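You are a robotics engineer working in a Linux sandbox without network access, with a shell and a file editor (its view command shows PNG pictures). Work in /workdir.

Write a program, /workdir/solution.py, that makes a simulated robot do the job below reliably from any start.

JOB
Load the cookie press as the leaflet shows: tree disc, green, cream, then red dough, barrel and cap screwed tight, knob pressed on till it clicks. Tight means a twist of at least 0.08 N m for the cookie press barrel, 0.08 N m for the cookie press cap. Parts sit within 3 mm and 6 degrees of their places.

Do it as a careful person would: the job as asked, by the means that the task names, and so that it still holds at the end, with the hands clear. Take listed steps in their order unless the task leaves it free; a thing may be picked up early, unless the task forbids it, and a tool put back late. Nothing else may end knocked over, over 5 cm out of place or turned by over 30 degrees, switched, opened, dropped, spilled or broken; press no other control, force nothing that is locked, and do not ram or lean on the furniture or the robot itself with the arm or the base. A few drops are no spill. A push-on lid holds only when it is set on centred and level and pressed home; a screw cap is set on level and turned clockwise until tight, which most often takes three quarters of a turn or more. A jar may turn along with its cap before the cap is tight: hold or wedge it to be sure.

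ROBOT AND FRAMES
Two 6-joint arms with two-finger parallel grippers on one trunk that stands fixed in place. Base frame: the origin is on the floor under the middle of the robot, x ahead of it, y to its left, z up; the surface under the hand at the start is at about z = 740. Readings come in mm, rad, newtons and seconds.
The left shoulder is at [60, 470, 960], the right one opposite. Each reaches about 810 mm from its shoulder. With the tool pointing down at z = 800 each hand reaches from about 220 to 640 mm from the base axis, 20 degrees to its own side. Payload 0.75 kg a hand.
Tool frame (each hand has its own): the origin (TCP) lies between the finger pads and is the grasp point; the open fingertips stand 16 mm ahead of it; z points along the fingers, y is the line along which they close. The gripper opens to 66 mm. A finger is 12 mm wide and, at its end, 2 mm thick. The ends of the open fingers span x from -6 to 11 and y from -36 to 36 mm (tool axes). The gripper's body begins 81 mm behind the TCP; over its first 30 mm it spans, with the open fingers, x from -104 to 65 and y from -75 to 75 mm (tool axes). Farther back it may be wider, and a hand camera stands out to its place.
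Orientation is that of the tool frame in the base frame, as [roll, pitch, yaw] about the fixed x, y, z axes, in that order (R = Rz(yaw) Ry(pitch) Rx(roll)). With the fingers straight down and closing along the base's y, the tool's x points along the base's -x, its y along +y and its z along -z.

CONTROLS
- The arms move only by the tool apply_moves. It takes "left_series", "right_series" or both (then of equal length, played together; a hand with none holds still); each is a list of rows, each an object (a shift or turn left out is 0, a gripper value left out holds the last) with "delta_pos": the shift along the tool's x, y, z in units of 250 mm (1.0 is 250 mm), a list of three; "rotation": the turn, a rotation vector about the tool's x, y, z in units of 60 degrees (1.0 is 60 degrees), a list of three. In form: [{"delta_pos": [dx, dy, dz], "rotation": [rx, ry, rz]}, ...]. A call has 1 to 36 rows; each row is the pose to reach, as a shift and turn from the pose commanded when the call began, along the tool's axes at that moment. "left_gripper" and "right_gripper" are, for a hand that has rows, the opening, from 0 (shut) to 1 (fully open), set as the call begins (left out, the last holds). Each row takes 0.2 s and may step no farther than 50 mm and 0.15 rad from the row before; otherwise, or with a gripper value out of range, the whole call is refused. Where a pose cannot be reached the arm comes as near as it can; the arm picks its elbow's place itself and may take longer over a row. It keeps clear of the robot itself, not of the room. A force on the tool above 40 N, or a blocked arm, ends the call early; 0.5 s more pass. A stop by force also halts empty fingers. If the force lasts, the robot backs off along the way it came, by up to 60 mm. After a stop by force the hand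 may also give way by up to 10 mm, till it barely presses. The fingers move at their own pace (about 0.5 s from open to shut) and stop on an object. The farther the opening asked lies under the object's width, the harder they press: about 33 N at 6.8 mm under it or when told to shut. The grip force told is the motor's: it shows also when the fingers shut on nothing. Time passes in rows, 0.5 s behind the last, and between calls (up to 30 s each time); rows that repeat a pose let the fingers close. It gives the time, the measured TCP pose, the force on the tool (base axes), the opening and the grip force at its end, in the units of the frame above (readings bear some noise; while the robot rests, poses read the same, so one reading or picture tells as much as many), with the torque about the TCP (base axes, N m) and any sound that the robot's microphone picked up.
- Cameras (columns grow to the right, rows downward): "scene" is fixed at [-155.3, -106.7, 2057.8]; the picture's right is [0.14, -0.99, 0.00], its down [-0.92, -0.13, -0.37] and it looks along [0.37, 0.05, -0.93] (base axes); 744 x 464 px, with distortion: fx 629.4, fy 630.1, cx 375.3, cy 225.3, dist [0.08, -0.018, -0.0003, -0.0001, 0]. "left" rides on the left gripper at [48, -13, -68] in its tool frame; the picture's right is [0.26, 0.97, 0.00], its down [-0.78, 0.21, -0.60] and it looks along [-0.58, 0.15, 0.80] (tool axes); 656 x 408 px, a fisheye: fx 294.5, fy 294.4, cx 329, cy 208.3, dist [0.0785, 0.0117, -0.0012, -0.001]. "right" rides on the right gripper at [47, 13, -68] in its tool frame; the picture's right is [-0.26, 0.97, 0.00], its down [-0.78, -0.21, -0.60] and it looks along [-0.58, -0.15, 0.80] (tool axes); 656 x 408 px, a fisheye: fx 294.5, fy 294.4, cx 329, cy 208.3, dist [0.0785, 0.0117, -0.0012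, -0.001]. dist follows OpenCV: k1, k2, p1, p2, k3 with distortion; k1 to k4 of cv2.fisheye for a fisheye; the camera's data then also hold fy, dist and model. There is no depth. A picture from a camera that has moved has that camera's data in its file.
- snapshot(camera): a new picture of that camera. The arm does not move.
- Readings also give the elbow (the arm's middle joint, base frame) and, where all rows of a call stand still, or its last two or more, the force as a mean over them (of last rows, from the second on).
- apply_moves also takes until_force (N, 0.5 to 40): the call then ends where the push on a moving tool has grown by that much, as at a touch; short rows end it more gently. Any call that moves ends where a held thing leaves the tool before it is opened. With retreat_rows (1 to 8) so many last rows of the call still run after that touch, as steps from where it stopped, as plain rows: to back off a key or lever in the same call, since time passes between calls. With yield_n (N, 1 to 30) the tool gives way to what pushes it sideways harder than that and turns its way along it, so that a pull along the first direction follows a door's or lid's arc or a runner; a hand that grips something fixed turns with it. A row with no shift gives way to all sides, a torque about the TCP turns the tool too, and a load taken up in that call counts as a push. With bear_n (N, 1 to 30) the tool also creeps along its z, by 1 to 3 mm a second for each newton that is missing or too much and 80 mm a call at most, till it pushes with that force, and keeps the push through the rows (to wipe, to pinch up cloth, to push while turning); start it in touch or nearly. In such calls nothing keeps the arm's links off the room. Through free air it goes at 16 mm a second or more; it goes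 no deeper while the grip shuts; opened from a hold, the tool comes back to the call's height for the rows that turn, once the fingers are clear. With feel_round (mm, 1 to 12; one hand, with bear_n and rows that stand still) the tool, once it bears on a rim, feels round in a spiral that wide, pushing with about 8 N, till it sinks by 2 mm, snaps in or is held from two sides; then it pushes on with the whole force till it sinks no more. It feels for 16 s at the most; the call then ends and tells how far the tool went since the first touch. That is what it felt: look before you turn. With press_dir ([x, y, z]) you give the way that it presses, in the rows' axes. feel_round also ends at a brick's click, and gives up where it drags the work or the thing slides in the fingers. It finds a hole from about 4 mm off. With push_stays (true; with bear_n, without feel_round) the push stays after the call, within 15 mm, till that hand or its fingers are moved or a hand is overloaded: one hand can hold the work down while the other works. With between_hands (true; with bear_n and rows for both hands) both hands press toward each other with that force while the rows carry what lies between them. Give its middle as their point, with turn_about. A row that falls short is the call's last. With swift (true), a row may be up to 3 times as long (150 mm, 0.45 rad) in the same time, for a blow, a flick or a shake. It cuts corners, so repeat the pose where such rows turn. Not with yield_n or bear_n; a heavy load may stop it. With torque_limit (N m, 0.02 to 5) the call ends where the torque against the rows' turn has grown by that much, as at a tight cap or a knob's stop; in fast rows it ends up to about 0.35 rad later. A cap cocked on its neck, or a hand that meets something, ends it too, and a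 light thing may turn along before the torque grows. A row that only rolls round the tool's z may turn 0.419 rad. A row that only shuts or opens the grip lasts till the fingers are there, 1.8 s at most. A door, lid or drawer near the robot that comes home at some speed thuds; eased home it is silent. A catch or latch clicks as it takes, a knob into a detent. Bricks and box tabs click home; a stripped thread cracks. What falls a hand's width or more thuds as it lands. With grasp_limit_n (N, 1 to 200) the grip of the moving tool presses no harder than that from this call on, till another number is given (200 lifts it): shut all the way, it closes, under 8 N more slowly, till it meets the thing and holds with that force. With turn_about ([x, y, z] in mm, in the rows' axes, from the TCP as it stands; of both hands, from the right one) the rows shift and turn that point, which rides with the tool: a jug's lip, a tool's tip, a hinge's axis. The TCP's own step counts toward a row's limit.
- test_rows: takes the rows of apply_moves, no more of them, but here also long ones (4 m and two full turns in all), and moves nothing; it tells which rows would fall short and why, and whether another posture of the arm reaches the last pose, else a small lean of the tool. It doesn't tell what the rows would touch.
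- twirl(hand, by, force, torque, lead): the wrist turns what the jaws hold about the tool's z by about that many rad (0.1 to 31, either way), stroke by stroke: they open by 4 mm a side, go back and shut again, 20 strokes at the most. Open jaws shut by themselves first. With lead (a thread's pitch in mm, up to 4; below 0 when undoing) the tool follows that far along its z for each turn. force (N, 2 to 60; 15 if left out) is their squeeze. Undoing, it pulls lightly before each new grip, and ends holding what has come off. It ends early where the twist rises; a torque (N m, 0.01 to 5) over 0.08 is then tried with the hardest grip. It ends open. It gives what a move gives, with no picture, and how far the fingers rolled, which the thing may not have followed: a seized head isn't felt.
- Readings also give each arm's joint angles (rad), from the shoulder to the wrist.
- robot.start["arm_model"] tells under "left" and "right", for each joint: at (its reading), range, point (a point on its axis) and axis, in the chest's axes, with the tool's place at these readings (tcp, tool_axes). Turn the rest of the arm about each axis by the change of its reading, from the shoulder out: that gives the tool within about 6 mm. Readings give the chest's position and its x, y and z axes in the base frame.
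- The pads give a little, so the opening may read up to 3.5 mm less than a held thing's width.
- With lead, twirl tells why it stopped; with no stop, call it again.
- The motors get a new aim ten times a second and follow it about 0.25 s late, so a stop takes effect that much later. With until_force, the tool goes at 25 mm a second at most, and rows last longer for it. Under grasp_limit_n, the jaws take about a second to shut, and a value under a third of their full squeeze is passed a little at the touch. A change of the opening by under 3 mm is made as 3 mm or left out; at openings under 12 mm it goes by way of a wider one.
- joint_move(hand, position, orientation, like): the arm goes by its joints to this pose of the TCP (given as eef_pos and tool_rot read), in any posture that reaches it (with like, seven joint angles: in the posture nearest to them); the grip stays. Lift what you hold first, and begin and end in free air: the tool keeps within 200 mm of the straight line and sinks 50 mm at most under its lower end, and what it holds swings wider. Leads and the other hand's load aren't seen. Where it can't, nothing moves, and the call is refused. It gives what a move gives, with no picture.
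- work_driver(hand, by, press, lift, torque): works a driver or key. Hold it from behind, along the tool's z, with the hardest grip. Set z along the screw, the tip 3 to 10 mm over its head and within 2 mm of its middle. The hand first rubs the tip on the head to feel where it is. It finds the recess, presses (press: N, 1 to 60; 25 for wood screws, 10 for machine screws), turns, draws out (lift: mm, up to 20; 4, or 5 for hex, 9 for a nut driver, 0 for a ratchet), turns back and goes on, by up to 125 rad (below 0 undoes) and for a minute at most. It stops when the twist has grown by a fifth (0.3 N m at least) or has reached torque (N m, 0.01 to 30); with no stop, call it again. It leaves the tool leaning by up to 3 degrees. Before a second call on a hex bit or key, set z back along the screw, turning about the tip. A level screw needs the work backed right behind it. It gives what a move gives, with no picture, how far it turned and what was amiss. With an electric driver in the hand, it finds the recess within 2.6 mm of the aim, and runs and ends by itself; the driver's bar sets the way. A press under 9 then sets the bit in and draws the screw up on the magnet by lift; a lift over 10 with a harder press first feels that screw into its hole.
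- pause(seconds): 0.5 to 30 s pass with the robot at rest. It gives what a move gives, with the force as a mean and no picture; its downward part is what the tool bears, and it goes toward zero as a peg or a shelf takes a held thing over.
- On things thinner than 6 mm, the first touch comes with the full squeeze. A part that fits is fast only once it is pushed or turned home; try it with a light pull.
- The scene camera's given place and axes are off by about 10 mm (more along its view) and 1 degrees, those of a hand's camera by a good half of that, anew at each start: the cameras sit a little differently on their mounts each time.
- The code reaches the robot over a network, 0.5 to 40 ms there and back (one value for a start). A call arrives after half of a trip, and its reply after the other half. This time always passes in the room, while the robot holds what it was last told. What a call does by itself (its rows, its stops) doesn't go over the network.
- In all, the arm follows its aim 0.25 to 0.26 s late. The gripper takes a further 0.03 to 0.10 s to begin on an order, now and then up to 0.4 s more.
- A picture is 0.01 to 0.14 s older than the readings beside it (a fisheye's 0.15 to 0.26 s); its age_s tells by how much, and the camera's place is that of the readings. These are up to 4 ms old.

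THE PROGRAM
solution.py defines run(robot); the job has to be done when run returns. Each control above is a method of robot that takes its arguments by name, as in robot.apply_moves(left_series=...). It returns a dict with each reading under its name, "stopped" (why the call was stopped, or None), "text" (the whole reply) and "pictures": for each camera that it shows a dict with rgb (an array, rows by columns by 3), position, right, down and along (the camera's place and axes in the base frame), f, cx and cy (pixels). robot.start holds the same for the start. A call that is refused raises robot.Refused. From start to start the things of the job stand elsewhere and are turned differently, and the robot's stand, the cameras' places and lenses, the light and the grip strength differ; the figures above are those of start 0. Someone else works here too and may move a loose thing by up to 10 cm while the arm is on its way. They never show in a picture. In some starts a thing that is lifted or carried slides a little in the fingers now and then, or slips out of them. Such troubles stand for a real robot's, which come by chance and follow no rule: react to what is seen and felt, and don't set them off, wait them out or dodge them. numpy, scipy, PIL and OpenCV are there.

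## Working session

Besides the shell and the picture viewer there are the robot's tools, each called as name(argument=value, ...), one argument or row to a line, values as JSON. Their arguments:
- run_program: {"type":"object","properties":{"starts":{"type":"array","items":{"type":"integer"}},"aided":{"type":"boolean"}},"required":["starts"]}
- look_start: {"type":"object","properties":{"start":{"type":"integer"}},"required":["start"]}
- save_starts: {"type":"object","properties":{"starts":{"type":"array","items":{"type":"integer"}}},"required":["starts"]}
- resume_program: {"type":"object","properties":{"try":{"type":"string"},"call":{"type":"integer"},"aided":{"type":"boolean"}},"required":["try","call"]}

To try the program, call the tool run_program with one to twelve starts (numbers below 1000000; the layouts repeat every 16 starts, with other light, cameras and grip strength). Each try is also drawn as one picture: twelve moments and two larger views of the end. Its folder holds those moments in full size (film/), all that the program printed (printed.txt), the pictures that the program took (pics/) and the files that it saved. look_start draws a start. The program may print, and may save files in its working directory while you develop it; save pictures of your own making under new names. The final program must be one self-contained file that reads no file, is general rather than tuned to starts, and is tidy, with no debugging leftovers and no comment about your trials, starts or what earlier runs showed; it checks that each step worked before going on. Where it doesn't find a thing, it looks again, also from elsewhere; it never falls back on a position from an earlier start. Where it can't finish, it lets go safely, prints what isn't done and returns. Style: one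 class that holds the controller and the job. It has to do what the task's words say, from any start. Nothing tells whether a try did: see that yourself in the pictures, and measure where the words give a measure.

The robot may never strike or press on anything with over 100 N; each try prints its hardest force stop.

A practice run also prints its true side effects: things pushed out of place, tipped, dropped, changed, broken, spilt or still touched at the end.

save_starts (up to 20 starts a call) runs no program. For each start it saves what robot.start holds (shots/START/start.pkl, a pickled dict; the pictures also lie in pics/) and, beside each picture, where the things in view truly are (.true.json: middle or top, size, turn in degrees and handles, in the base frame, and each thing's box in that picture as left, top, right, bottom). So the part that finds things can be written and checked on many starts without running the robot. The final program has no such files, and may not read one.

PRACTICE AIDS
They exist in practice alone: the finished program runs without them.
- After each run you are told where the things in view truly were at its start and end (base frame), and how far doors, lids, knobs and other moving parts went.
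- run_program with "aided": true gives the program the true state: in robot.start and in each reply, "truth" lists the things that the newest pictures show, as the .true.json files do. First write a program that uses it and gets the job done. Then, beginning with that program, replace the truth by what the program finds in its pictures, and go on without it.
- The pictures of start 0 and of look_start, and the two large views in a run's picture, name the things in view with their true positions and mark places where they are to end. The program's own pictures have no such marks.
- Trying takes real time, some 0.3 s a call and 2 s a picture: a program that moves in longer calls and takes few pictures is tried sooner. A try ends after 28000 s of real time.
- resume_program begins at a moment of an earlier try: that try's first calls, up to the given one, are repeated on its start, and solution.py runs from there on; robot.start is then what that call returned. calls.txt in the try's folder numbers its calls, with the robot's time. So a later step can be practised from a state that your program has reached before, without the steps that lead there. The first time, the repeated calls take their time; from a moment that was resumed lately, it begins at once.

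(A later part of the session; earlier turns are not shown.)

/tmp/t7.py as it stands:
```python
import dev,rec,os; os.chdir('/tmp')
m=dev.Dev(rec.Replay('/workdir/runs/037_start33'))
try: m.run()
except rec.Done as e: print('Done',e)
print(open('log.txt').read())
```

```bash
cd /workdir && cat src/80_job* src/50_plan*
```

```text
    # ------------------------------------------------------------ the steps

    def offer(self, arm, name, level, either_end=False):
        """Fetches a part and holds it over the press, which is measured first if that is still to do."""
        if not self.press_views:
            self.inspect(arm)
        centre = on_axis(self.at_seat("plunger"), SHAPES["plunger"].height) if level is None else on_axis(self.press, level)
        self.fetch(name, arm, either_end)
        return self.present(arm, centre)

    def fit_disc(self, name):
        arm = self.left
        if name not in self.fitted:
            self.shift("foot", lambda spots: station_cost(arm, spots, 785, 935))
            self.aim(arm, *self.offer(arm, name, SHAPES["foot"].height + 5), gap=0.0)
            self.set_fitted([name])
            self.withdraw(arm)
        self.confirm(arm, name)

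    def fit_barrel(self, name):
        arm = self.left
        for attempt in range(4):
            depth = 0
            if name not in self.fitted:
                self.shift("foot", lambda spots: station_cost(arm, spots, 785, 935))
                mouth, axes = self.offer(arm, name, SHAPES["foot"].height, either_end=attempt == 0)
                self.enter(arm, mouth, axes, 6)
                self.set_fitted(self.fitted + [name])
                self.bear(arm, 6)
                depth = mouth[2] - self.height_of(arm)
            self.take_hold(arm, name)
            if (depth < 12.5 or attempt > 1) and self.screw_down(arm):
                self.withdraw(arm)
                self.press_views = []
                return
            self.yield_to_work(arm)
            self.set_fitted(self.fitted[:-1])
            self.lift(arm, 45, 5)
            arm.held.body, arm.held.grasp, self.press_views = flipped(arm.held.body), len(GRASPS[name]) - 1, []
            self.put(arm, self.plan(name, fitter=arm))
        raise Trouble("the barrel doesn't get tight")

    def station_for_loading(self, spots):
        """The cost of each spot for work by the right arm, with the left one able to reach the rod."""
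        return station_cost(self.right, spots, 890, 1005) + np.where(radius("left", spots) < 755, 0, np.inf)

    def move_press(self):
        """Takes the press to where it can be loaded, after clearing that place."""
        if np.isfinite(self.station_for_loading(self.press.base + lattice(np.eye(3), (15, 15, 0), 15.0))).any() and self.cleared:
            return
        spots = free_spots(self.board, 30.0)
        near = {name: norm(spots[:, :2] - middle(body)[:2]) for name, body in self.parts.items() if name != "foot"}
        cost = self.station_for_loading(spots)
        for name, distance in near.items():
            cost += np.where(distance < 110, 1 if name in SEATS else np.inf, np.maximum(170 - distance, 0) * 0.002)
        station = spots[cost.argmin()]
        for name in near:
            if near[name][cost.argmin()] < 110:
                self.shift(name, lambda spots: station_cost(self.right, spots, 770, 860)
                           + np.where(norm((spots - station)[:, :2]) > 140, 0, np.inf))
        self.shift("foot", lambda spots: np.where(norm((spots - station)[:, :2]) < 10, 0, np.inf))
        self.cleared, self.press_views = True, []

    def fit_dough(self, name):
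        arm = self.right
        if name not in self.fitted:
            self.move_press()
            self.enter(arm, *self.offer(arm, name, MOUTH, either_end=True), 6)
            self.set_fitted(self.fitted + [name])
            self.withdraw(arm)
        self.confirm(arm, name)

    def fit_plunger(self, name):
        arm = self.right
        if name not in self.fitted:
            self.move_press()
            self.enter(arm, *self.offer(arm, name, MOUTH), 6)
            self.set_fitted(self.fitted + [name])
            self.lift(arm, on_axis(self.press, SEATS[name])[2] + 3 - self.height_of(arm), 5)
            self.withdraw(arm)
        self.confirm(arm, name)

    def fit_cap(self, name):
        arm = self.right
        if name not in self.fitted:
            self.move_press()
            top, axes = self.offer(arm, name, None)
            self.enter(arm, top, axes, 6, tip=15)
            self.set_fitted(self.fitted + [name])
            mouth = on_axis(self.press, MOUTH)
            self.play(arm, self.line(arm, tool_for(arm.held.body, make_body(SHAPES[name], mouth + UP * 18), axes)[0], axes, 6))
            self.enter(arm, mouth, axes, 6)
        self.take_hold(arm, name)
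        if not self.screw_down(arm):
            raise Trouble("the cap doesn't get tight")
        self.withdraw(arm)
        self.inspect(arm)
        if not self.seated(name):
            raise Trouble("the cap is not down on the barrel")

    def clamp_rod(self, arm):
        """Holds the rod from the side, the fingers resting on the cap, so that the dough is spared the push."""
        axes, boss = pointing(bearing(arm.hand, self.press.base), np.pi / 2), SEATS["cap"] + SHAPES["cap"].height
        self.play(arm, self.swing(arm, solve(arm, on_axis(self.press, boss + 18) - axes[:, 2] * 110, axes)))
        self.ease(arm, on_axis(self.press, boss - 15) - axes[:, 2] * 85, axes)
        view = self.snap(arm)
        seen = search_body(self.press, [view], lattice(axes, (7, 7, 6), 1.0))
        seen = fit_body(seen, [view], (3, 3, 2, 0.01, 0.01, 0.01), axes)
        p = on_axis(seen, boss + 17) - axes[:, 2] * 6
        self.play(arm, self.line(arm, p - axes[:, 2] * 60, axes), **{arm.hand + "_gripper": 0.6})
        self.ease(arm, p, axes, unit(UP - axes[:, 2]) * 8, learn=0)
        self.grip(arm, 17)
        self.lift(arm, -18, 3)
        self.play(arm, [arm.goal] * 3, **{arm.hand + "_gripper": 0.0})
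        self.play(arm, [arm.goal] * 3)
        if not 7 < arm.width < 14:
            raise Trouble("the rod is not between the fingers")

    def unclamp_rod(self, arm):
        self.play(arm, [arm.goal] * 2, **{arm.hand + "_gripper": 17 / 66})
        self.yield_to_work(arm)
        self.lift(arm, 8, 3)
        self.grip(arm, 40)
        self.back_off(arm, 110)
        self.play(arm, self.swing(arm, self.park_pose(arm)))

    def fit_knob(self, name):
        arm = self.right
        if name not in self.fitted:
            self.move_press()
            top, axes = self.offer(arm, name, None)
            self.enter(arm, top, axes, 6)
            self.set_fitted(self.fitted + [name])
            self.sink(arm, top[2] - 9)
        self.take_hold(arm, name)
        try:
            self.clamp_rod(self.left)
            self.heard = ""
            for force in range(8, 31, 4):
                self.bear(arm, force)
                if "snap" in self.heard:
                    break
            self.yield_to_work(arm)
            self.withdraw(arm)
        finally:
            self.unclamp_rod(self.left)
        if "snap" not in self.heard:
            raise Trouble("the knob has not clicked")
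        self.inspect(arm)
        self.seated(name)

    def recover(self, trouble, name):
        """Gets the hands clear after a trouble and finds out where everything is now."""
        self.press_views, slipped = [], False
        for arm in self.arms:
            if arm.push:
                self.yield_to_work(arm)
            if arm.held and (arm.held.name in self.fitted or not self.holds(arm)):
                slipped = arm.held.name not in self.fitted and norm((tool_pose(arm)[0] - self.press.base)[:2]) < 50 if "foot" in self.parts else False
                self.let_go(arm)
            if tool_pose(arm)[0][2] < 1000:
                self.play(arm, self.line(arm, *tool_pose(arm, self.raised(arm, arm.goal, tool_pose(arm)[0][2] + 60)), step=8))
        if isinstance(trouble, Lost):
            self.look_for(trouble.name)
        elif slipped and name not in self.fitted:
            self.inspect(self.left if name in ("disc", "barrel") else self.right)
            if self.seated(name):
                self.set_fitted(self.fitted + [name])
            self.press_views = []
            self.look_round()
        else:
            self.look_round()
        for arm in self.arms:
            if arm.held:
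                self.put(arm, self.plan(arm.held.name, spot_cost=lambda spots: station_cost(arm, spots, 770, 900)))

    def load(self, name, step):
        """Runs one step, and again after each trouble."""
        trouble = None
        for _ in range(7):
            try:
                if trouble:
                    self.recover(trouble, name)
                return step(name)
            except Trouble as new:
                trouble = new
        raise trouble

    def run(self):
        self.survey()
        for name, step in (("disc", self.fit_disc), ("barrel", self.fit_barrel), ("green", self.fit_dough), ("cream", self.fit_dough),
                           ("red", self.fit_dough), ("plunger", self.fit_plunger), ("cap", self.fit_cap), ("knob", self.fit_knob)):
            self.load(name, step)
        self.travel(self.right, self.park_pose(self.right))

# ---------------------------------------------------------------- planning

# The hand as boxes in tool axes: x range, z range, how far each reaches beyond a pad, and whether it spans both sides.
HAND_BOXES = np.array([(-3, 10, 5, 16, 5, 0), (-11, 15, -15, 5, 13, 0), (-20, 21, -40, -15, 24, 0), (-45, 28, -75, -40, 32, 1),
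                       (-108, 69, -111, -76, 46, 2), (-119, 60, -220, -100, 46, 2), (36, 78, -97, -57, 0, 2)], float)
# Grasps: the height on the part's axis, the tool's lean from that axis, and where that point lies in the tool's x and z.
# The first grasp of each kind is the one with which the part is fitted to the press.
LEANS = np.radians(np.arange(-170, 181, 10))
GRASPS = {
    "foot": [(20, lean, 3, 9) for lean in LEANS],
    "disc": [(1.5, 0, 3.5, 13)] + [(1.5, lean, 4, 14.6) for lean in LEANS[15:20]],
    "barrel": [(121, 0, 1, 0)] + [(62.5 + 30 * np.cos(lean), lean, 3, z) for lean in LEANS for z in (10, 3)],
    "dough": [(22, 0, 2, 10)] + [(14, lean, 3, 8) for lean in LEANS],
    "plunger": [(88, 0, 2, 4)] + [(45, lean, 3, 8) for lean in LEANS],
    "cap": [(10, 0, 1, 10)] + [(10, lean, 4, 11) for lean in LEANS],
    "knob": [(21, 0, 2, 8)] + [(21, lean, 3, 8) for lean in LEANS],
    "press": [(112, lean, 3, 3) for lean in LEANS],
}
# The width at which each kind is held, the squeeze, and the opening with which the hand comes and goes.
GRIPS = {"foot": (54.8, 20, 66), "disc": (45.6, 10, 66), "barrel": (45.4, 200, 66), "dough": (36.8, 5, 62),
         "plunger": (11.4, 200, 44), "cap": (54.0, 200, 66), "knob": (39.4, 200, 64), "press": (45.4, 200, 66)}


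def balls_of(bodies):
    """Spheres (x, y, z, radius) that cover the bodies."""
    return np.array([[*on_axis(body, z), r] for body in bodies for z, r in body.shape.balls]).reshape(-1, 4)


def headroom(board, points):
    """Distance of points from the board, the table, the leaflet behind them and the robot's own platform."""
    x, z = points[..., 0], points[..., 2]
    platform = np.maximum(x - 175, z - 840)
    leaflet = np.maximum(0.81 * (board[0] + 190 - x) + 0.58 * (z - TABLE_Z), z - 1015)
    return np.minimum(z - np.where(on_board(board, points, -4), BOARD_Z, TABLE_Z), np.minimum(platform, leaflet))


def clearance(p, axes, width, balls, board):
    """Least distance of the hand from the spheres and from the room, for each of many poses."""
    x0, x1, z0, z1, beyond, solid = HAND_BOXES.T
    y0, y1 = np.where(solid > 0, 0, width / 2), np.where(solid > 1, 33, width / 2) + beyond
    corners = [(x, y + width / 2, z) for hull in FINGER_HULLS for x, y, z in hull]
    corners += [(x, y1[i], z) for i in (4, 5, 6) for x in (x0[i], x1[i]) for z in (z0[i], z1[i])]
    corners = np.unique(np.vstack([corners, np.array(corners) * [1, -1, 1]]), axis=0)
    gap = headroom(board, p[:, None] + corners @ np.swapaxes(axes, 1, 2)).min(1)
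    x, y, z = np.moveaxis((balls[:, :3] - p[:, None]) @ axes, -1, 0)
    for box in zip(x0, x1, y0, y1, z0, z1):
        outside = sum((v - v.clip(box[2 * i], box[2 * i + 1])) ** 2 for i, v in enumerate((x, abs(y), z)))
        gap = np.minimum(gap, (np.sqrt(outside) - balls[:, 3]).min(1, initial=np.inf) - 3)
    return gap


def posture_cost(arm, p, axes, spare=0.0):
    """Zero for easy postures, rising near the joints' limits, infinite beyond them."""
    q = inverse(arm.hand, p - arm.model[9:12], axes) - arm.model[:6]
    low = np.maximum(JOINT_LOW, [-9, -9, 0.55, -9, 0.15, -9])
    room = np.nan_to_num(np.minimum(q - low, JOINT_HIGH - q).min(-1), nan=-1) - spare
    return np.where(room > 0, np.maximum(0.3 - room, 0), np.inf)


def pose_cost(arm, p, axes, width, balls, board, spare=0.0):
    """How awkward each tool pose is: for the joints, also when raised, by its tilt, and for lack of room."""
    p, axes = np.broadcast_arrays(p[..., None], axes)
    p, cost = p[..., 0], np.where(axes[..., 2, 2] < -0.15, 0.3 * (1 + axes[..., 2, 2]) + abs(axes[..., 2, 1]), np.inf)
    for lift in (0, 55):
        able = np.isfinite(cost)
        cost[able] += posture_cost(arm, p[able] + UP * lift, axes[able], spare)
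    able = np.isfinite(cost)
    gap = clearance(p[able], axes[able], width, balls, board) - 20 * spare
    cost[able] += np.where(gap > 0, np.maximum(6 - gap, 0) * 0.04, np.inf)
    return cost


def grasp_poses(body, grasps, turns):
    """Tool poses for each grasp and each turn about the body's axis; at turn 0 the fingers close level."""
    height, lean, x, z = np.array(grasps, float).T
    own = level_axes(body) @ turn(1, np.arccos(np.clip(body.axis[2], -1, 1)))
    axes = own @ turn(2, np.array(turns)) @ turn(1, np.pi - lean)[:, None]
    pads = axes[..., 0] * x[:, None, None] + axes[..., 2] * z[:, None, None]
    return on_axis(body, height[:, None, None]) - pads, axes


def grasped(shape, grasp):
    """The body, in tool axes, as a grasp is meant to hold it."""
    height, lean, x, z = GRASPS[shape.kind][grasp]
    axis = np.array([-np.sin(lean), 0, -np.cos(lean)])
    return make_body(shape, np.array([x, 0, z]) - axis * height, axis)


def tool_for(held, target, axes):
    """The tool pose nearest to axes that puts a body, given in tool axes, on its target pose."""
    pivot = np.cross(axes @ held.axis, target.axis)
    axes = rot(unit(pivot) * np.arctan2(norm(pivot), axes @ held.axis @ target.axis)) @ axes
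    return target.base - axes @ held.base, axes


def turns_for(body, fine):
    """The turns about a body's axis from which it is worth trying to take it."""
    if abs(body.axis[2]) > 0.99:
        return np.arange(0, 2 * np.pi, np.pi / (18 if fine else 8))
    near = np.arange(-0.5, 0.51, 0.1) if fine else np.zeros(1)
    return np.r_[near, near + np.pi]


def free_spots(board, pitch):
    return lattice(turn(2, board[2]), (120, 350, 0), pitch) + np.r_[board[:2], 0]


def elbow_room(body, spots, balls):
    """The gap between the spheres and a body that is shifted to each of the spots."""
    own = balls_of([body])
    centres = own[:, :3] + spots[:, None]
    return (norm(centres[:, :, None] - balls[:, :3]) - own[:, 3, None] - balls[:, 3]).min((1, 2), initial=np.inf)


def place_costs(arms, body, spots, balls, board):
    """For a body resting on each spot: the cost of each arm's and grasp's best turn, and that turn."""
    grasps, turns = GRASPS[body.shape.kind], turns_for(body, False)
    p, axes = grasp_poses(body, grasps, turns)
    cost = np.stack([pose_cost(arm, p + spots[:, None, None], axes, GRIPS[body.shape.kind][2], balls, board, 0.06)
                     for arm in arms], 1)
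    gap = elbow_room(body, spots, balls)
    crowding = np.where(gap > 15, np.maximum(70 - gap, 0) * 0.004, np.inf)
    return cost.min(-1) + crowding[:, None, None], turns[cost.argmin(-1)]


def plan_hop(arms, bodies, balls, board, fitter=None, spot_cost=None, held=None):
    """The next pick and place on the cheapest way to a goal, over any number of regrasps by either arm.

    The goal is the fitting grasp of the arm fitter, or else to stand upright where spot_cost is low. Bodies are
    the poses in which the part may be thought to lie; held is (arm, grasp) when it is in a hand already.
    """
    shape, spots = bodies[0].shape, free_spots(board, 30.0)
    grasps, width = GRASPS[shape.kind], GRIPS[shape.kind][2]
    poses = [grasp_poses(body, grasps, turns_for(body, True)) for body in bodies]
    if held is None:
        pick = np.array([[pose_cost(arm, *pose, width, balls, board) for pose in poses] for arm in arms])
    else:
        pick = np.full((2, 1, len(grasps), 1), np.inf)
        pick[arms.index(held[0]), 0, held[1]] = 0
    ending = np.full((2, len(grasps)), np.inf)
    if fitter is not None:
        ending[arms.index(fitter), 0] = 0
    rests, costs, turns, remaining, best = [], [], [], ending, None
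    for tilt in (None, *sorted(RESTS[shape.kind], key=np.sin)):
        if tilt is not None:
            for azimuth in np.arange(0, 6.28, np.pi / 4) if np.sin(tilt) > 0.01 else [0.0]:
                body = resting(shape, np.zeros(2), BOARD_Z, tilt, azimuth)
                some = spots[::4] if tilt else spots
                cost, angle = place_costs(arms, body, some, balls, board)
                rests += [(body, spot) for spot in some]
                costs, turns = costs + list(cost), turns + list(angle)
            table, goal = np.array(costs), np.full(len(rests), np.inf)
            if spot_cost is not None:
                goal[:len(spots)] = spot_cost(spots)
            for _ in range(5):
                onward = table + np.minimum(goal, 1 + (table + remaining).min((1, 2)))[:, None, None]
                remaining = np.minimum(ending, onward.min(0))
        total = pick + remaining[:, None, :, None]
        if total.min() < (0.8 if tilt is None else np.inf):
            best = np.unravel_index(total.argmin(), total.shape)
            break
    if best is None:
        return None
    a, b, g, t = best
    hop = Record(arm=arms[a], body=bodies[b], grasp=g, axes=poses[b][1][g, t], place=None)
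    if np.isinf(ending[a, g]):
        n = onward[:, a, g].argmin()
        hop.place = placed(*rests[n], np.eye(3))
        hop.place_axes = grasp_poses(hop.place, grasps[g:g + 1], [turns[n][a, g]])[1][0, 0]
    return hop


def station_cost(arm, spots, low, high):
    """How awkward it is for an arm to work straight down over each spot, between two heights of the TCP."""
    azimuth = np.array([bearing(arm.hand, spot) for spot in spots])
    cost = sum(posture_cost(arm, spots * [1, 1, 0] + UP * z, pointing(azimuth), 0.2) for z in (low, high))
    return np.where(spots[:, 0] > 285, cost, np.inf)
```

```bash
cd /workdir && python3 build.py && ./py /tmp/t7.py 2>&1 | tail -5; cat build.py py
```

```text
1584 lines
      barrel [621.2  -8.5 774.2] t88.9 m0.42 real 11
  57  110.5  > fit_disc disc
  57  110.5    = plan foot False -> hop(right g20 lean30 -> [340.2 -69.1 750. ] t0.0) 
  57  110.5    > pick foot hop(right g20 lean30 -> [340.2 -69.1 750. ] t0.0)

import glob
s=''.join(open(f).read()+('\n' if not f.split('/')[-1].startswith(('6','7','8')) else '') for f in sorted(glob.glob('/workdir/src/*.py')))
import re
s=re.sub(r'\n{4,}','\n\n\n',s).rstrip()+'\n'
open('/workdir/press.py','w').write(s); print(s.count('\n'),'lines')
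#!/bin/bash
cd /workdir; PYTHONPATH=$PYTHONPATH:/workdir OMP_NUM_THREADS=1 OPENBLAS_NUM_THREADS=1 exec python3 "$@"
```

run_program(
  starts=[48,49,50,52,53,54,55,56],
  aided=true,
)

```text
start 48: the program ran to its end; ended at 2152 s after 1004 calls; force stops 0; side effects: none; picture: runs/040_start48/film.png
truly, at the start (base frame, mm): cookie press foot middle [456.0, 66.0, 764.0], turned 44.0 degrees; tree disc middle [284.0, 237.0, 761.0], turned -50.0 degrees; chilled green dough middle [286.0, -287.0, 764.0], turned 69.0 degrees; chilled cream dough middle [223.0, -379.0, 764.0], turned 76.0 degrees; chilled red dough middle [367.0, -135.0, 764.0], turned -33.0 degrees; cookie press plunger middle [502.0, -222.0, 800.0], turned -163.0 degrees; cookie press barrel middle [499.0, 208.0, 772.0], turned 123.0 degrees; cookie press cap middle [447.0, -356.0, 763.0], turned 107.0 degrees; cookie press knob middle [405.0, 321.0, 764.0], turned -21.0 degrees; flower disc middle [285.0, 152.0, 761.0], turned -50.0 degrees; star disc middle [283.0, 322.0, 761.0], turned -50.0 degrees; blue work board middle [356.0, -7.0, 750.0], turned -90.0 degrees; cookie press leaflet middle [685.0, 18.0, 873.0], turned -89.0 degrees
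truly, at the end (base frame, mm): cookie press foot middle [293.0, 26.0, 764.0], turned 8.0 degrees; tree disc middle [292.0, 26.0, 762.0], turned 130.0 degrees; chilled green dough middle [286.0, -287.0, 764.0], turned 69.0 degrees; chilled red dough middle [367.0, -135.0, 764.0], turned -33.0 degrees; cookie press plunger middle [502.0, -222.0, 800.0], turned -163.0 degrees; cookie press barrel middle [299.0, -36.0, 813.0], turned -16.0 degrees; cookie press cap middle [447.0, -356.0, 763.0], turned 107.0 degrees; cookie press knob middle [405.0, 321.0, 764.0], turned -21.0 degrees; blue work board middle [356.0, -7.0, 750.0], turned -90.0 degrees; flower disc middle [285.0, 152.0, 761.0], turned -50.0 degrees; star disc middle [283.0, 322.0, 761.0], turned -50.0 degrees; cookie press leaflet middle [685.0, 18.0, 873.0], turned -89.0 degrees
EXC Trouble('the red is not at its seat') ['disc', 'barrel', 'green', 'cream']

start 49: the program ran to its end; ended at 1659 s after 874 calls; force stops 1, the hardest at 40 N; side effects: none; picture: runs/040_start49/film.png
truly, at the start (base frame, mm): cookie press foot middle [541.0, -127.0, 764.0], turned -162.0 degrees; tree disc middle [385.0, 145.0, 761.0], turned -50.0 degrees; chilled green dough middle [489.0, -477.0, 764.0], turned 46.0 degrees; chilled cream dough middle [448.0, -218.0, 764.0], turned 7.0 degrees; chilled red dough middle [362.0, -213.0, 764.0], turned -130.0 degrees; cookie press plunger middle [511.0, -226.0, 800.0], turned 125.0 degrees; cookie press barrel middle [579.0, 38.0, 772.0], turned -143.0 degrees; cookie press cap middle [552.0, -341.0, 763.0], turned 77.0 degrees; cookie press knob middle [577.0, 189.0, 764.0], turned 23.0 degrees; flower disc middle [385.0, 60.0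, 761.0], turned -50.0 degrees; blue work board middle [455.0, -100.0, 750.0], turned -90.0 degrees; star disc middle [385.0, 230.0, 761.0], turned -50.0 degrees; cookie press leaflet middle [788.0, -82.0, 873.0], turned -85.0 degrees
truly, at the end (base frame, mm): cookie press foot middle [326.0, -78.0, 764.0], turned -54.0 degrees; chilled green dough middle [325.0, -78.0, 778.0], turned 97.0 degrees; chilled cream dough middle [326.0, -78.0, 806.0], turned 63.0 degrees; chilled red dough middle [326.0, -79.0, 834.0], turned -16.0 degrees; cookie press plunger middle [325.0, -78.0, 898.0], turned 161.0 degrees; cookie press barrel middle [326.0, -78.0, 827.0], turned 85.0 degrees; cookie press cap middle [326.0, -78.0, 890.0], turned -41.0 degrees; cookie press knob middle [325.0, -78.0, 950.0], turned -171.0 degrees; flower disc middle [385.0, 59.0, 761.0], turned -50.0 degrees; blue work board middle [455.0, -101.0, 750.0], turned -90.0 degrees; star disc middle [385.0, 229.0, 761.0], turned -50.0 degrees
EXC Trouble('the knob has not clicked') ['disc', 'barrel', 'green', 'cream', 'red', 'plunger', 'cap', 'knob']

start 50: the program ran to its end; ended at 916 s after 511 calls; force stops 0; side effects: none; picture: runs/040_start50/film.png
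truly, at the start (base frame, mm): cookie press foot middle [488.0, 27.0, 764.0], turned -141.0 degrees; tree disc middle [330.0, 312.0, 761.0], turned -50.0 degrees; chilled green dough middle [430.0, -345.0, 760.0], turned -175.0 degrees; chilled cream dough middle [433.0, -201.0, 764.0], turned -13.0 degrees; chilled red dough middle [239.0, -252.0, 764.0], turned -160.0 degrees; cookie press plunger middle [513.0, 231.0, 800.0], turned -108.0 degrees; cookie press barrel middle [534.0, 161.0, 772.0], turned -122.0 degrees; cookie press cap middle [540.0, -262.0, 763.0], turned -151.0 degrees; cookie press knob middle [402.0, 398.0, 764.0], turned 15.0 degrees; flower disc middle [330.0, 227.0, 761.0], turned -50.0 degrees; blue work board middle [400.0, 67.0, 750.0], turned -90.0 degrees; star disc middle [330.0, 397.0, 761.0], turned -50.0 degrees; cookie press leaflet middle [738.0, 69.0, 873.0], turned -79.0 degrees
truly, at the end (base frame, mm): cookie press foot middle [278.0, -93.0, 764.0], turned 58.0 degrees; chilled green dough middle [277.0, -94.0, 778.0], turned -18.0 degrees; chilled cream dough middle [279.0, -94.0, 806.0], turned 24.0 degrees; chilled red dough middle [277.0, -93.0, 834.0], turned 177.0 degrees; cookie press plunger middle [278.0, -94.0, 898.0], turned 17.0 degrees; cookie press barrel middle [278.0, -93.0, 827.0], turned -107.0 degrees; cookie press cap middle [278.0, -93.0, 890.0], turned 8.0 degrees; cookie press knob middle [278.0, -94.0, 950.0], turned -126.0 degrees; star disc middle [330.0, 397.0, 761.0], turned -50.0 degrees; flower disc middle [330.0, 227.0, 761.0], turned -50.0 degrees
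done 915.5 real 1378

start 52: the program ran to its end; ended at 873 s after 497 calls; force stops 0; side effects: none; picture: runs/040_start52/film.png
truly, at the start (base frame, mm): cookie press foot middle [427.0, -113.0, 764.0], turned -41.0 degrees; tree disc middle [384.0, 161.0, 761.0], turned -51.0 degrees; chilled green dough middle [305.0, -104.0, 764.0], turned -150.0 degrees; chilled cream dough middle [442.0, -358.0, 764.0], turned 119.0 degrees; chilled red dough middle [460.0, -294.0, 764.0], turned 37.0 degrees; cookie press plunger middle [532.0, -282.0, 800.0], turned -106.0 degrees; cookie press barrel middle [507.0, 120.0, 772.0], turned -95.0 degrees; cookie press cap middle [575.0, -126.0, 763.0], turned -81.0 degrees; cookie press knob middle [544.0, 256.0, 764.0], turned -41.0 degrees; flower disc middle [383.0, 76.0, 761.0], turned -51.0 degrees; blue work board middle [451.0, -85.0, 750.0], turned -91.0 degrees; star disc middle [386.0, 246.0, 761.0], turned -51.0 degrees
truly, at the end (base frame, mm): cookie press foot middle [324.0, -240.0, 764.0], turned 22.0 degrees; chilled green dough middle [324.0, -239.0, 778.0], turned -132.0 degrees; chilled cream dough middle [323.0, -238.0, 806.0], turned 47.0 degrees; chilled red dough middle [324.0, -239.0, 834.0], turned 67.0 degrees; cookie press plunger middle [323.0, -240.0, 898.0], turned -81.0 degrees; cookie press barrel middle [324.0, -240.0, 827.0], turned 71.0 degrees; cookie press cap middle [324.0, -240.0, 890.0], turned -83.0 degrees; cookie press knob middle [323.0, -240.0, 950.0], turned -66.0 degrees; star disc middle [385.0, 246.0, 761.0], turned -51.0 degrees
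done 873.0 real 1313

start 53: the program ran to its end; ended at 1291 s after 469 calls; force stops 0; side effects: none; picture: runs/040_start53/film.png
truly, at the start (base frame, mm): cookie press foot middle [575.0, 32.0, 764.0], turned -140.0 degrees; tree disc middle [432.0, 208.0, 761.0], turned -52.0 degrees; chilled green dough middle [379.0, -116.0, 764.0], turned 22.0 degrees; chilled cream dough middle [447.0, -387.0, 764.0], turned 101.0 degrees; chilled red dough middle [509.0, -166.0, 764.0], turned -62.0 degrees; cookie press plunger middle [613.0, -213.0, 800.0], turned -110.0 degrees; cookie press barrel middle [576.0, 136.0, 772.0], turned -136.0 degrees; cookie press cap middle [570.0, -290.0, 763.0], turned 92.0 degrees; cookie press knob middle [565.0, 299.0, 764.0], turned -178.0 degrees; flower disc middle [430.0, 123.0, 761.0], turned -52.0 degrees; star disc middle [434.0, 293.0, 761.0], turned -52.0 degrees; blue work board middle [496.0, -39.0, 750.0], turned -92.0 degrees
truly, at the end (base frame, mm): cookie press foot middle [380.0, 52.0, 764.0], turned -120.0 degrees; tree disc middle [380.0, 52.0, 762.0], turned -108.0 degrees; chilled green dough middle [379.0, -116.0, 764.0], turned 22.0 degrees; chilled cream dough middle [447.0, -387.0, 764.0], turned 101.0 degrees; chilled red dough middle [509.0, -166.0, 764.0], turned -62.0 degrees; cookie press plunger middle [613.0, -213.0, 800.0], turned -110.0 degrees; cookie press barrel middle [741.0, 134.0, 763.0], turned 148.0 degrees; cookie press cap middle [570.0, -290.0, 763.0], turned 92.0 degrees; cookie press knob middle [564.0, 299.0, 764.0], turned -178.0 degrees; star disc middle [434.0, 293.0, 761.0], turned -52.0 degrees
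EXC Lost('the barrel is not where it was') ['disc']

start 54: the program ran to its end; ended at 1312 s after 589 calls; force stops 0; side effects: none; picture: runs/040_start54/film.png
truly, at the start (base frame, mm): cookie press foot middle [556.0, -15.0, 764.0], turned -56.0 degrees; tree disc middle [481.0, 259.0, 761.0], turned -50.0 degrees; chilled green dough middle [396.0, -372.0, 764.0], turned 73.0 degrees; chilled cream dough middle [577.0, -272.0, 764.0], turned -4.0 degrees; chilled red dough middle [452.0, -105.0, 764.0], turned 127.0 degrees; cookie press plunger middle [611.0, -185.0, 800.0], turned 151.0 degrees; cookie press barrel middle [668.0, 265.0, 772.0], turned -1.0 degrees; cookie press cap middle [608.0, -340.0, 763.0], turned -86.0 degrees; cookie press knob middle [625.0, 350.0, 764.0], turned 96.0 degrees; blue work board middle [549.0, 14.0, 750.0], turned -90.0 degrees; flower disc middle [480.0, 174.0, 761.0], turned -50.0 degrees; star disc middle [481.0, 344.0, 761.0], turned -50.0 degrees
truly, at the end (base frame, mm): cookie press foot middle [427.0, 106.0, 764.0], turned 4.0 degrees; tree disc middle [427.0, 106.0, 762.0], turned 135.0 degrees; chilled green dough middle [431.0, -166.0, 764.0], turned 109.0 degrees; chilled cream dough middle [577.0, -272.0, 764.0], turned -4.0 degrees; chilled red dough middle [486.0, -315.0, 764.0], turned -137.0 degrees; cookie press plunger middle [611.0, -185.0, 800.0], turned 151.0 degrees; cookie press barrel middle [430.0, -166.0, 812.0], turned -104.0 degrees; cookie press cap middle [608.0, -340.0, 763.0], turned -86.0 degrees; cookie press knob middle [625.0, 350.0, 764.0], turned 96.0 degrees; blue work board middle [549.0, 14.0, 750.0], turned -90.0 degrees; flower disc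 middle [480.0, 174.0, 761.0], turned -50.0 degrees; star disc middle [481.0, 344.0, 761.0], turned -50.0 degrees
EXC Trouble('no way to take the green') ['disc', 'barrel']

start 55: the program ran to its end; ended at 1231 s after 650 calls; force stops 0; side effects: press green on the floor; press barrel is still touched; press plunger is still touched; picture: runs/040_start55/film.png
truly, at the start (base frame, mm): cookie press foot middle [343.0, -4.0, 764.0], turned -112.0 degrees; tree disc middle [335.0, 225.0, 761.0], turned -50.0 degrees; chilled green dough middle [386.0, -258.0, 764.0], turned 16.0 degrees; chilled cream dough middle [252.0, -285.0, 764.0], turned 116.0 degrees; chilled red dough middle [326.0, -359.0, 764.0], turned 61.0 degrees; cookie press plunger middle [473.0, -334.0, 800.0], turned 105.0 degrees; cookie press barrel middle [547.0, 265.0, 772.0], turned 58.0 degrees; cookie press cap middle [488.0, -262.0, 763.0], turned -153.0 degrees; cookie press knob middle [497.0, 357.0, 764.0], turned -38.0 degrees; flower disc middle [335.0, 140.0, 761.0], turned -50.0 degrees; star disc middle [334.0, 310.0, 761.0], turned -50.0 degrees; blue work board middle [405.0, -20.0, 750.0], turned -90.0 degrees; cookie press leaflet middle [735.0, -72.0, 873.0], turned -83.0 degrees
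truly, at the end (base frame, mm): cookie press foot middle [347.0, 2.0, 764.0], turned -130.0 degrees; tree disc middle [346.0, 3.0, 762.0], turned 81.0 degrees; chilled green dough middle [115.0, 458.0, 18.0], turned 96.0 degrees; chilled cream dough middle [346.0, 0.0, 778.0], turned 85.0 degrees; chilled red dough middle [345.0, 0.0, 806.0], turned 113.0 degrees; cookie press plunger middle [315.0, -169.0, 830.0], turned -76.0 degrees; cookie press barrel middle [213.0, -124.0, 766.0], turned 16.0 degrees; cookie press cap middle [488.0, -262.0, 763.0], turned -153.0 degrees; cookie press knob middle [497.0, 357.0, 764.0], turned -38.0 degrees; blue work board middle [405.0, -20.0, 750.0], turned -90.0 degrees; flower disc middle [335.0, 140.0, 761.0], turned -50.0 degrees; star disc middle [334.0, 310.0, 761.0], turned -50.0 degrees; cookie press leaflet middle [735.0, -72.0, 873.0], turned -83.0 degrees
EXC Trouble('a pose is out of reach') ['disc', 'barrel', 'green', 'cream', 'red']

start 56: the program ran to its end; ended at 1833 s after 837 calls; force stops 0; side effects: press barrel is still touched; picture: runs/040_start56/film.png
truly, at the start (base frame, mm): cookie press foot middle [332.0, -131.0, 764.0], turned -153.0 degrees; tree disc middle [338.0, 148.0, 761.0], turned -50.0 degrees; chilled green dough middle [262.0, -471.0, 764.0], turned -85.0 degrees; chilled cream dough middle [453.0, -469.0, 764.0], turned 166.0 degrees; chilled red dough middle [421.0, -190.0, 764.0], turned 83.0 degrees; cookie press plunger middle [558.0, -182.0, 800.0], turned -22.0 degrees; cookie press barrel middle [568.0, 166.0, 772.0], turned 64.0 degrees; cookie press cap middle [515.0, -274.0, 763.0], turned 47.0 degrees; cookie press knob middle [513.0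, 248.0, 764.0], turned -16.0 degrees; flower disc middle [338.0, 63.0, 761.0], turned -50.0 degrees; blue work board middle [409.0, -97.0, 750.0], turned -90.0 degrees; star disc middle [337.0, 233.0, 761.0], turned -50.0 degrees; cookie press leaflet middle [707.0, -135.0, 873.0], turned -86.0 degrees
truly, at the end (base frame, mm): cookie press foot middle [288.0, -5.0, 764.0], turned 141.0 degrees; tree disc middle [288.0, -6.0, 762.0], turned -162.0 degrees; chilled green dough middle [314.0, -57.0, 764.0], turned -34.0 degrees; chilled cream dough middle [453.0, -468.0, 764.0], turned 166.0 degrees; chilled red dough middle [422.0, -190.0, 764.0], turned 83.0 degrees; cookie press plunger middle [559.0, -182.0, 800.0], turned -22.0 degrees; cookie press barrel middle [314.0, -55.0, 813.0], turned -61.0 degrees; cookie press cap middle [515.0, -274.0, 763.0], turned 46.0 degrees; cookie press knob middle [513.0, 248.0, 764.0], turned -16.0 degrees; blue work board middle [409.0, -97.0, 750.0], turned -90.0 degrees; flower disc middle [338.0, 63.0, 761.0], turned -50.0 degrees; star disc middle [337.0, 233.0, 761.0], turned -50.0 degrees; cookie press leaflet middle [707.0, -135.0, 873.0], turned -86.0 degrees
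EXC Trouble('the green is not in the hand') ['disc', 'barrel']
```

```bash
cd /workdir; for s in 48 54 56 55 49 50 52; do echo "=== $s"; awk '/> fit_barrel/{f=1} /> fit_dough/{if(f){exit}} f' runs/040_start$s/log.txt | cut -c1-150 | grep -v 'truth in hand\|ease\|grip\|refit\|plan ' | tail -22; done
```

```text
=== 48
 106  196.1  > fit_barrel barrel
 106  196.1    > pick barrel hop(left g27 lean-40 -> [419.1  78.8 750. ] t0.0)
 115  212.0    > put left hop(left g27 lean-40 -> [419.1  78.8 750. ] t0.0)
 118  219.3      = gauge left v39  [-51.7   0.4  78.6] lean-39.3 mid [-12.1  -0.   30.2] m0.70
 123  225.6    > pick barrel hop(left g0 lean0 -> None)
 125  229.9         TRUTH barrel [414.  84. 829.] -> [416.  84. 813.] tilt 180 (v40)
 132  239.1    > present left [298.9  18.1 778.2]
 134  242.7      = gauge left v42  [ -1.2   0.3 117.5] lean-0.5 mid [-0.7  0.1 55. ] m0.49
 136  245.2      = gauge left v43  [ -0.7   0.  117.4] lean-0.2 mid [-0.5 -0.  54.9] m0.47
 136  245.2    = present  -> [[298.9  18.1 778.2],.] 
 136  245.2    > enter left [298.9  18.1 778.2] . 6
 140  253.8      = sink left 772.23 0.00 -> 1.56 
 141  254.9    = bear left 6  z 767.4 F [0.5, -0.8, 2.3]
 141  254.9    > take_hold left barrel
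 141  254.9    > screw_down left
 142  256.0      = bear left 10  z 766.3 F [4.5, -7.9, 11.5]
 143  258.4         twist lag 9 z 766.2 w 44.2
 144  260.7         twist lag 11 z 766.3 w 44.2
 145  262.8         twist lag 19 z 765.9 w 44.2
 146  263.7    = screw_down  -> True 
=== 54
 235  497.2      = gauge left v61  [ -2.9  -0.8 119.9] lean-1.3 mid [-1.5 -0.5 57.4] m0.65
 240  503.8  > fit_barrel barrel
 240  503.8    > inspect left
 242  507.8         TRUTH barrel [554. 345. 830.] -> [553. 343. 813.] tilt 180 (v62)
 246  510.7    = inspect  -> [v62,v63,v64] 
 246  510.7    > pick barrel hop(left g0 lean0 -> None)
 255  523.9    > present left [430.3 105.3 778. ]
 257  527.9      = gauge left v67  [  1.3  -0.1 122. ] lean-0.2 mid [ 1.5 -0.1 59.5] m0.46
 259  530.4      = gauge left v68  [  2.3  -0.4 124.9] lean0.5 mid [ 1.8 -0.3 62.4] m0.42
 259  530.4    = present  -> [[430.3 105.3 778. ],.] 
 259  530.4    > enter left [430.3 105.3 778. ] . 6
 265  543.9      = sink left 771.99 0.00 -> 0.88 
 266  545.1    = bear left 6  z 766.7 F [2.3, -2.1, 3.8]
 266  545.1    > take_hold left barrel
 266  545.1    > screw_down left
 267  546.3      = bear left 10  z 763.8 F [1.3, -1.1, 7.5]
 268  548.6         twist lag 7 z 763.6 w 44.8
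 269  551.0         twist lag 15 z 763.5 w 44.8
 270  553.1         twist lag 10 z 763.4 w 44.8
 278  569.9      = bear left 10  z 764.4 F [6.8, -7.2, 15.2]
 279  572.3         twist lag 21 z 764.6 w 44.2
 280  573.2    = screw_down  -> True 
=== 56
 354  722.2      = gauge left v85  [  1.4   0.  122.4] lean0.2 mid [ 1.2 -0.  59.9] m0.59
 359  728.7  > fit_barrel barrel
 359  728.7    > inspect left
 361  732.6         TRUTH barrel [409. 202. 827.] -> [409. 199. 813.] tilt 180 (v86)
 365  735.5    = inspect  -> [v86,v87,v88] 
 365  735.5    > pick barrel hop(left g0 lean0 -> None)
 374  748.7    > present left [294.7  -8.1 776.9]
 376  752.5      = gauge left v91  [  0.3  -0.2 118.5] lean-0.5 mid [ 0.8 -0.2 56. ] m0.49
 378  755.1      = gauge left v92  [  2.6  -0.1 118.2] lean0.6 mid [ 2.  -0.1 55.7] m0.45
 378  755.1    = present  -> [[294.7  -8.1 776.9],.] 
 378  755.1    > enter left [294.7  -8.1 776.9] . 6
 393  789.7      = sink left 770.88 0.00 -> 7.64 
 400  805.6      = sink left 770.88 0.00 -> 7.63 
 409  826.3      = sink left 770.88 0.00 -> 7.90 
 416  842.3      = sink left 770.88 0.00 -> 7.89 
 420  851.2      = sink left 770.88 0.00 -> 1.68 
 421  852.3    = bear left 6  z 767.8 F [-1.2, 0.9, 6.0]
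 421  852.3    > take_hold left barrel
 421  852.3    > screw_down left
 422  853.5      = bear left 10  z 767.7 F [1.6, -3.3, 13.2]
 423  855.8         twist lag 19 z 767.6 w 44.0
 424  856.8    = screw_down  -> True 
=== 55
  96  192.5  > fit_barrel barrel
  96  192.5    > pick barrel hop(left g23 lean-60 -> [463.7 156.6 750. ] t0.0)
 105  207.3    > put left hop(left g23 lean-60 -> [463.7 156.6 750. ] t0.0)
 108  215.6      = gauge left v36  [-60.2  -0.1  51.2] lean-59.1 mid [-6.6 -0.1 19.1] m0.50
 113  222.0    > pick barrel hop(left g0 lean0 -> None)
 115  226.8         TRUTH barrel [468. 156. 831.] -> [468. 157. 813.] tilt 180 (v37)
 122  236.2    > present left [338.7  -4.9 777.5]
 124  240.2      = gauge left v39  [ -0.3  -0.6 120.8] lean-0.4 mid [ 0.1 -0.5 58.3] m0.47
 126  242.8      = gauge left v40  [  0.2  -0.4 118.4] lean-0.0 mid [ 0.3 -0.4 55.9] m0.51
 126  242.8    = present  -> [[338.7  -4.9 777.5],.] 
 126  242.8    > enter left [338.7  -4.9 777.5] . 6
 138  270.3      = sink left 771.49 0.00 -> 2.31 
 139  271.4    = bear left 6  z 766.0 F [1.6, -3.3, 1.7]
 139  271.4    > take_hold left barrel
 139  271.4    > screw_down left
 140  272.6      = bear left 10  z 765.6 F [5.2, -8.6, 12.9]
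 141  274.9         twist lag 9 z 765.5 w 44.3
 142  277.3         twist lag 13 z 765.6 w 44.3
 143  279.6         twist lag 9 z 765.2 w 44.0
 151  296.3      = bear left 10  z 766.0 F [-6.2, 8.1, 11.6]
 152  298.6         twist lag 19 z 766.0 w 44.6
 153  299.6    = screw_down  -> True 
=== 49
 162  291.4    = bear left 6  z 769.3 F [6.6, -4.4, 10.1]
 162  291.4    > take_hold left barrel
 162  291.4    > screw_down left
 163  292.5      = bear left 10  z 769.0 F [2.2, -0.4, 12.6]
 164  294.9         twist lag 4 z 768.8 w 45.0
 165  297.2         twist lag 3 z 768.2 w 45.0
 166  299.4         twist lag 1 z 767.6 w 45.0
 174  316.0      = bear left 10  z 768.6 F [7.3, -4.4, 16.8]
 175  318.4         twist lag 2 z 768.1 w 45.0
 176  320.7         twist lag 4 z 767.2 w 44.6
 177  323.1         twist lag 4 z 766.3 w 44.6
 178  325.4         twist lag 5 z 765.6 w 44.6
 179  327.8         twist lag 1 z 764.6 w 44.6
 180  329.9         twist lag 5 z 763.9 w 44.6
 188  346.6      = bear left 10  z 765.0 F [6.7, -4.9, 16.2]
 189  348.9         twist lag 2 z 764.6 w 44.3
 190  351.2         twist lag 1 z 763.5 w 44.3
 191  353.7         twist lag 7 z 762.7 w 44.0
 192  356.1         twist lag 2 z 762.6 w 44.3
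 193  358.4         twist lag 4 z 761.3 w 44.3
 194  360.6         twist lag 19 z 760.3 w 44.0
 195  361.5    = screw_down  -> True 
=== 50
 164  290.6    = bear left 6  z 769.1 F [-1.4, 0.6, 10.2]
 164  290.6    > take_hold left barrel
 164  290.6    > screw_down left
 165  291.8      = bear left 10  z 768.9 F [1.9, -1.9, 15.1]
 166  294.1         twist lag 7 z 768.1 w 44.2
 167  296.4         twist lag 7 z 767.5 w 44.2
 168  298.5         twist lag 6 z 767.1 w 44.2
 176  315.0      = bear left 10  z 767.7 F [0.0, -0.9, 15.4]
 177  317.4         twist lag 6 z 767.2 w 44.9
 178  319.7         twist lag 2 z 767.0 w 44.9
 179  322.1         twist lag 6 z 766.4 w 44.9
 180  324.4         twist lag 5 z 765.6 w 44.9
 181  326.8         twist lag 11 z 765.3 w 44.9
 182  328.9         twist lag 6 z 764.5 w 44.9
 190  345.8      = bear left 10  z 765.0 F [2.9, -5.1, 17.5]
 191  348.1         twist lag 4 z 764.7 w 44.2
 192  350.5         twist lag 4 z 763.8 w 44.2
 193  352.8         twist lag 3 z 763.5 w 43.9
 194  355.1         twist lag 7 z 762.8 w 43.9
 195  357.4         twist lag 4 z 762.4 w 44.2
 196  359.6         twist lag 27 z 761.9 w 44.2
 197  360.5    = screw_down  -> True 
=== 52
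 158  297.1    = bear left 6  z 767.7 F [1.7, -3.5, 9.1]
 158  297.1    > take_hold left barrel
 158  297.1    > screw_down left
 159  298.3      = bear left 10  z 767.7 F [2.0, -3.2, 13.0]
 160  300.8         twist lag 2 z 767.2 w 45.1
 161  303.1         twist lag 5 z 766.6 w 45.1
 162  305.3         twist lag 10 z 766.2 w 45.1
 170  321.9      = bear left 10  z 767.4 F [5.5, -8.8, 16.8]
 171  324.4         twist lag 4 z 767.0 w 44.2
 172  326.8         twist lag 7 z 766.6 w 44.2
 173  329.1         twist lag 11 z 766.0 w 44.2
 174  331.5         twist lag 5 z 765.4 w 44.2
 175  333.8         twist lag 5 z 764.9 w 44.2
 176  336.0         twist lag 5 z 764.2 w 44.2
 184  352.6      = bear left 10  z 764.9 F [4.3, -8.9, 16.0]
 185  355.0         twist lag 4 z 764.6 w 44.5
 186  357.4         twist lag 4 z 763.7 w 44.5
 187  359.7         twist lag 5 z 763.3 w 44.5
 188  362.0         twist lag -0 z 762.8 w 44.5
 189  364.6         twist lag 7 z 762.0 w 44.5
 190  366.7         twist lag 31 z 761.8 w 44.2
 191  367.6    = screw_down  -> True 
```

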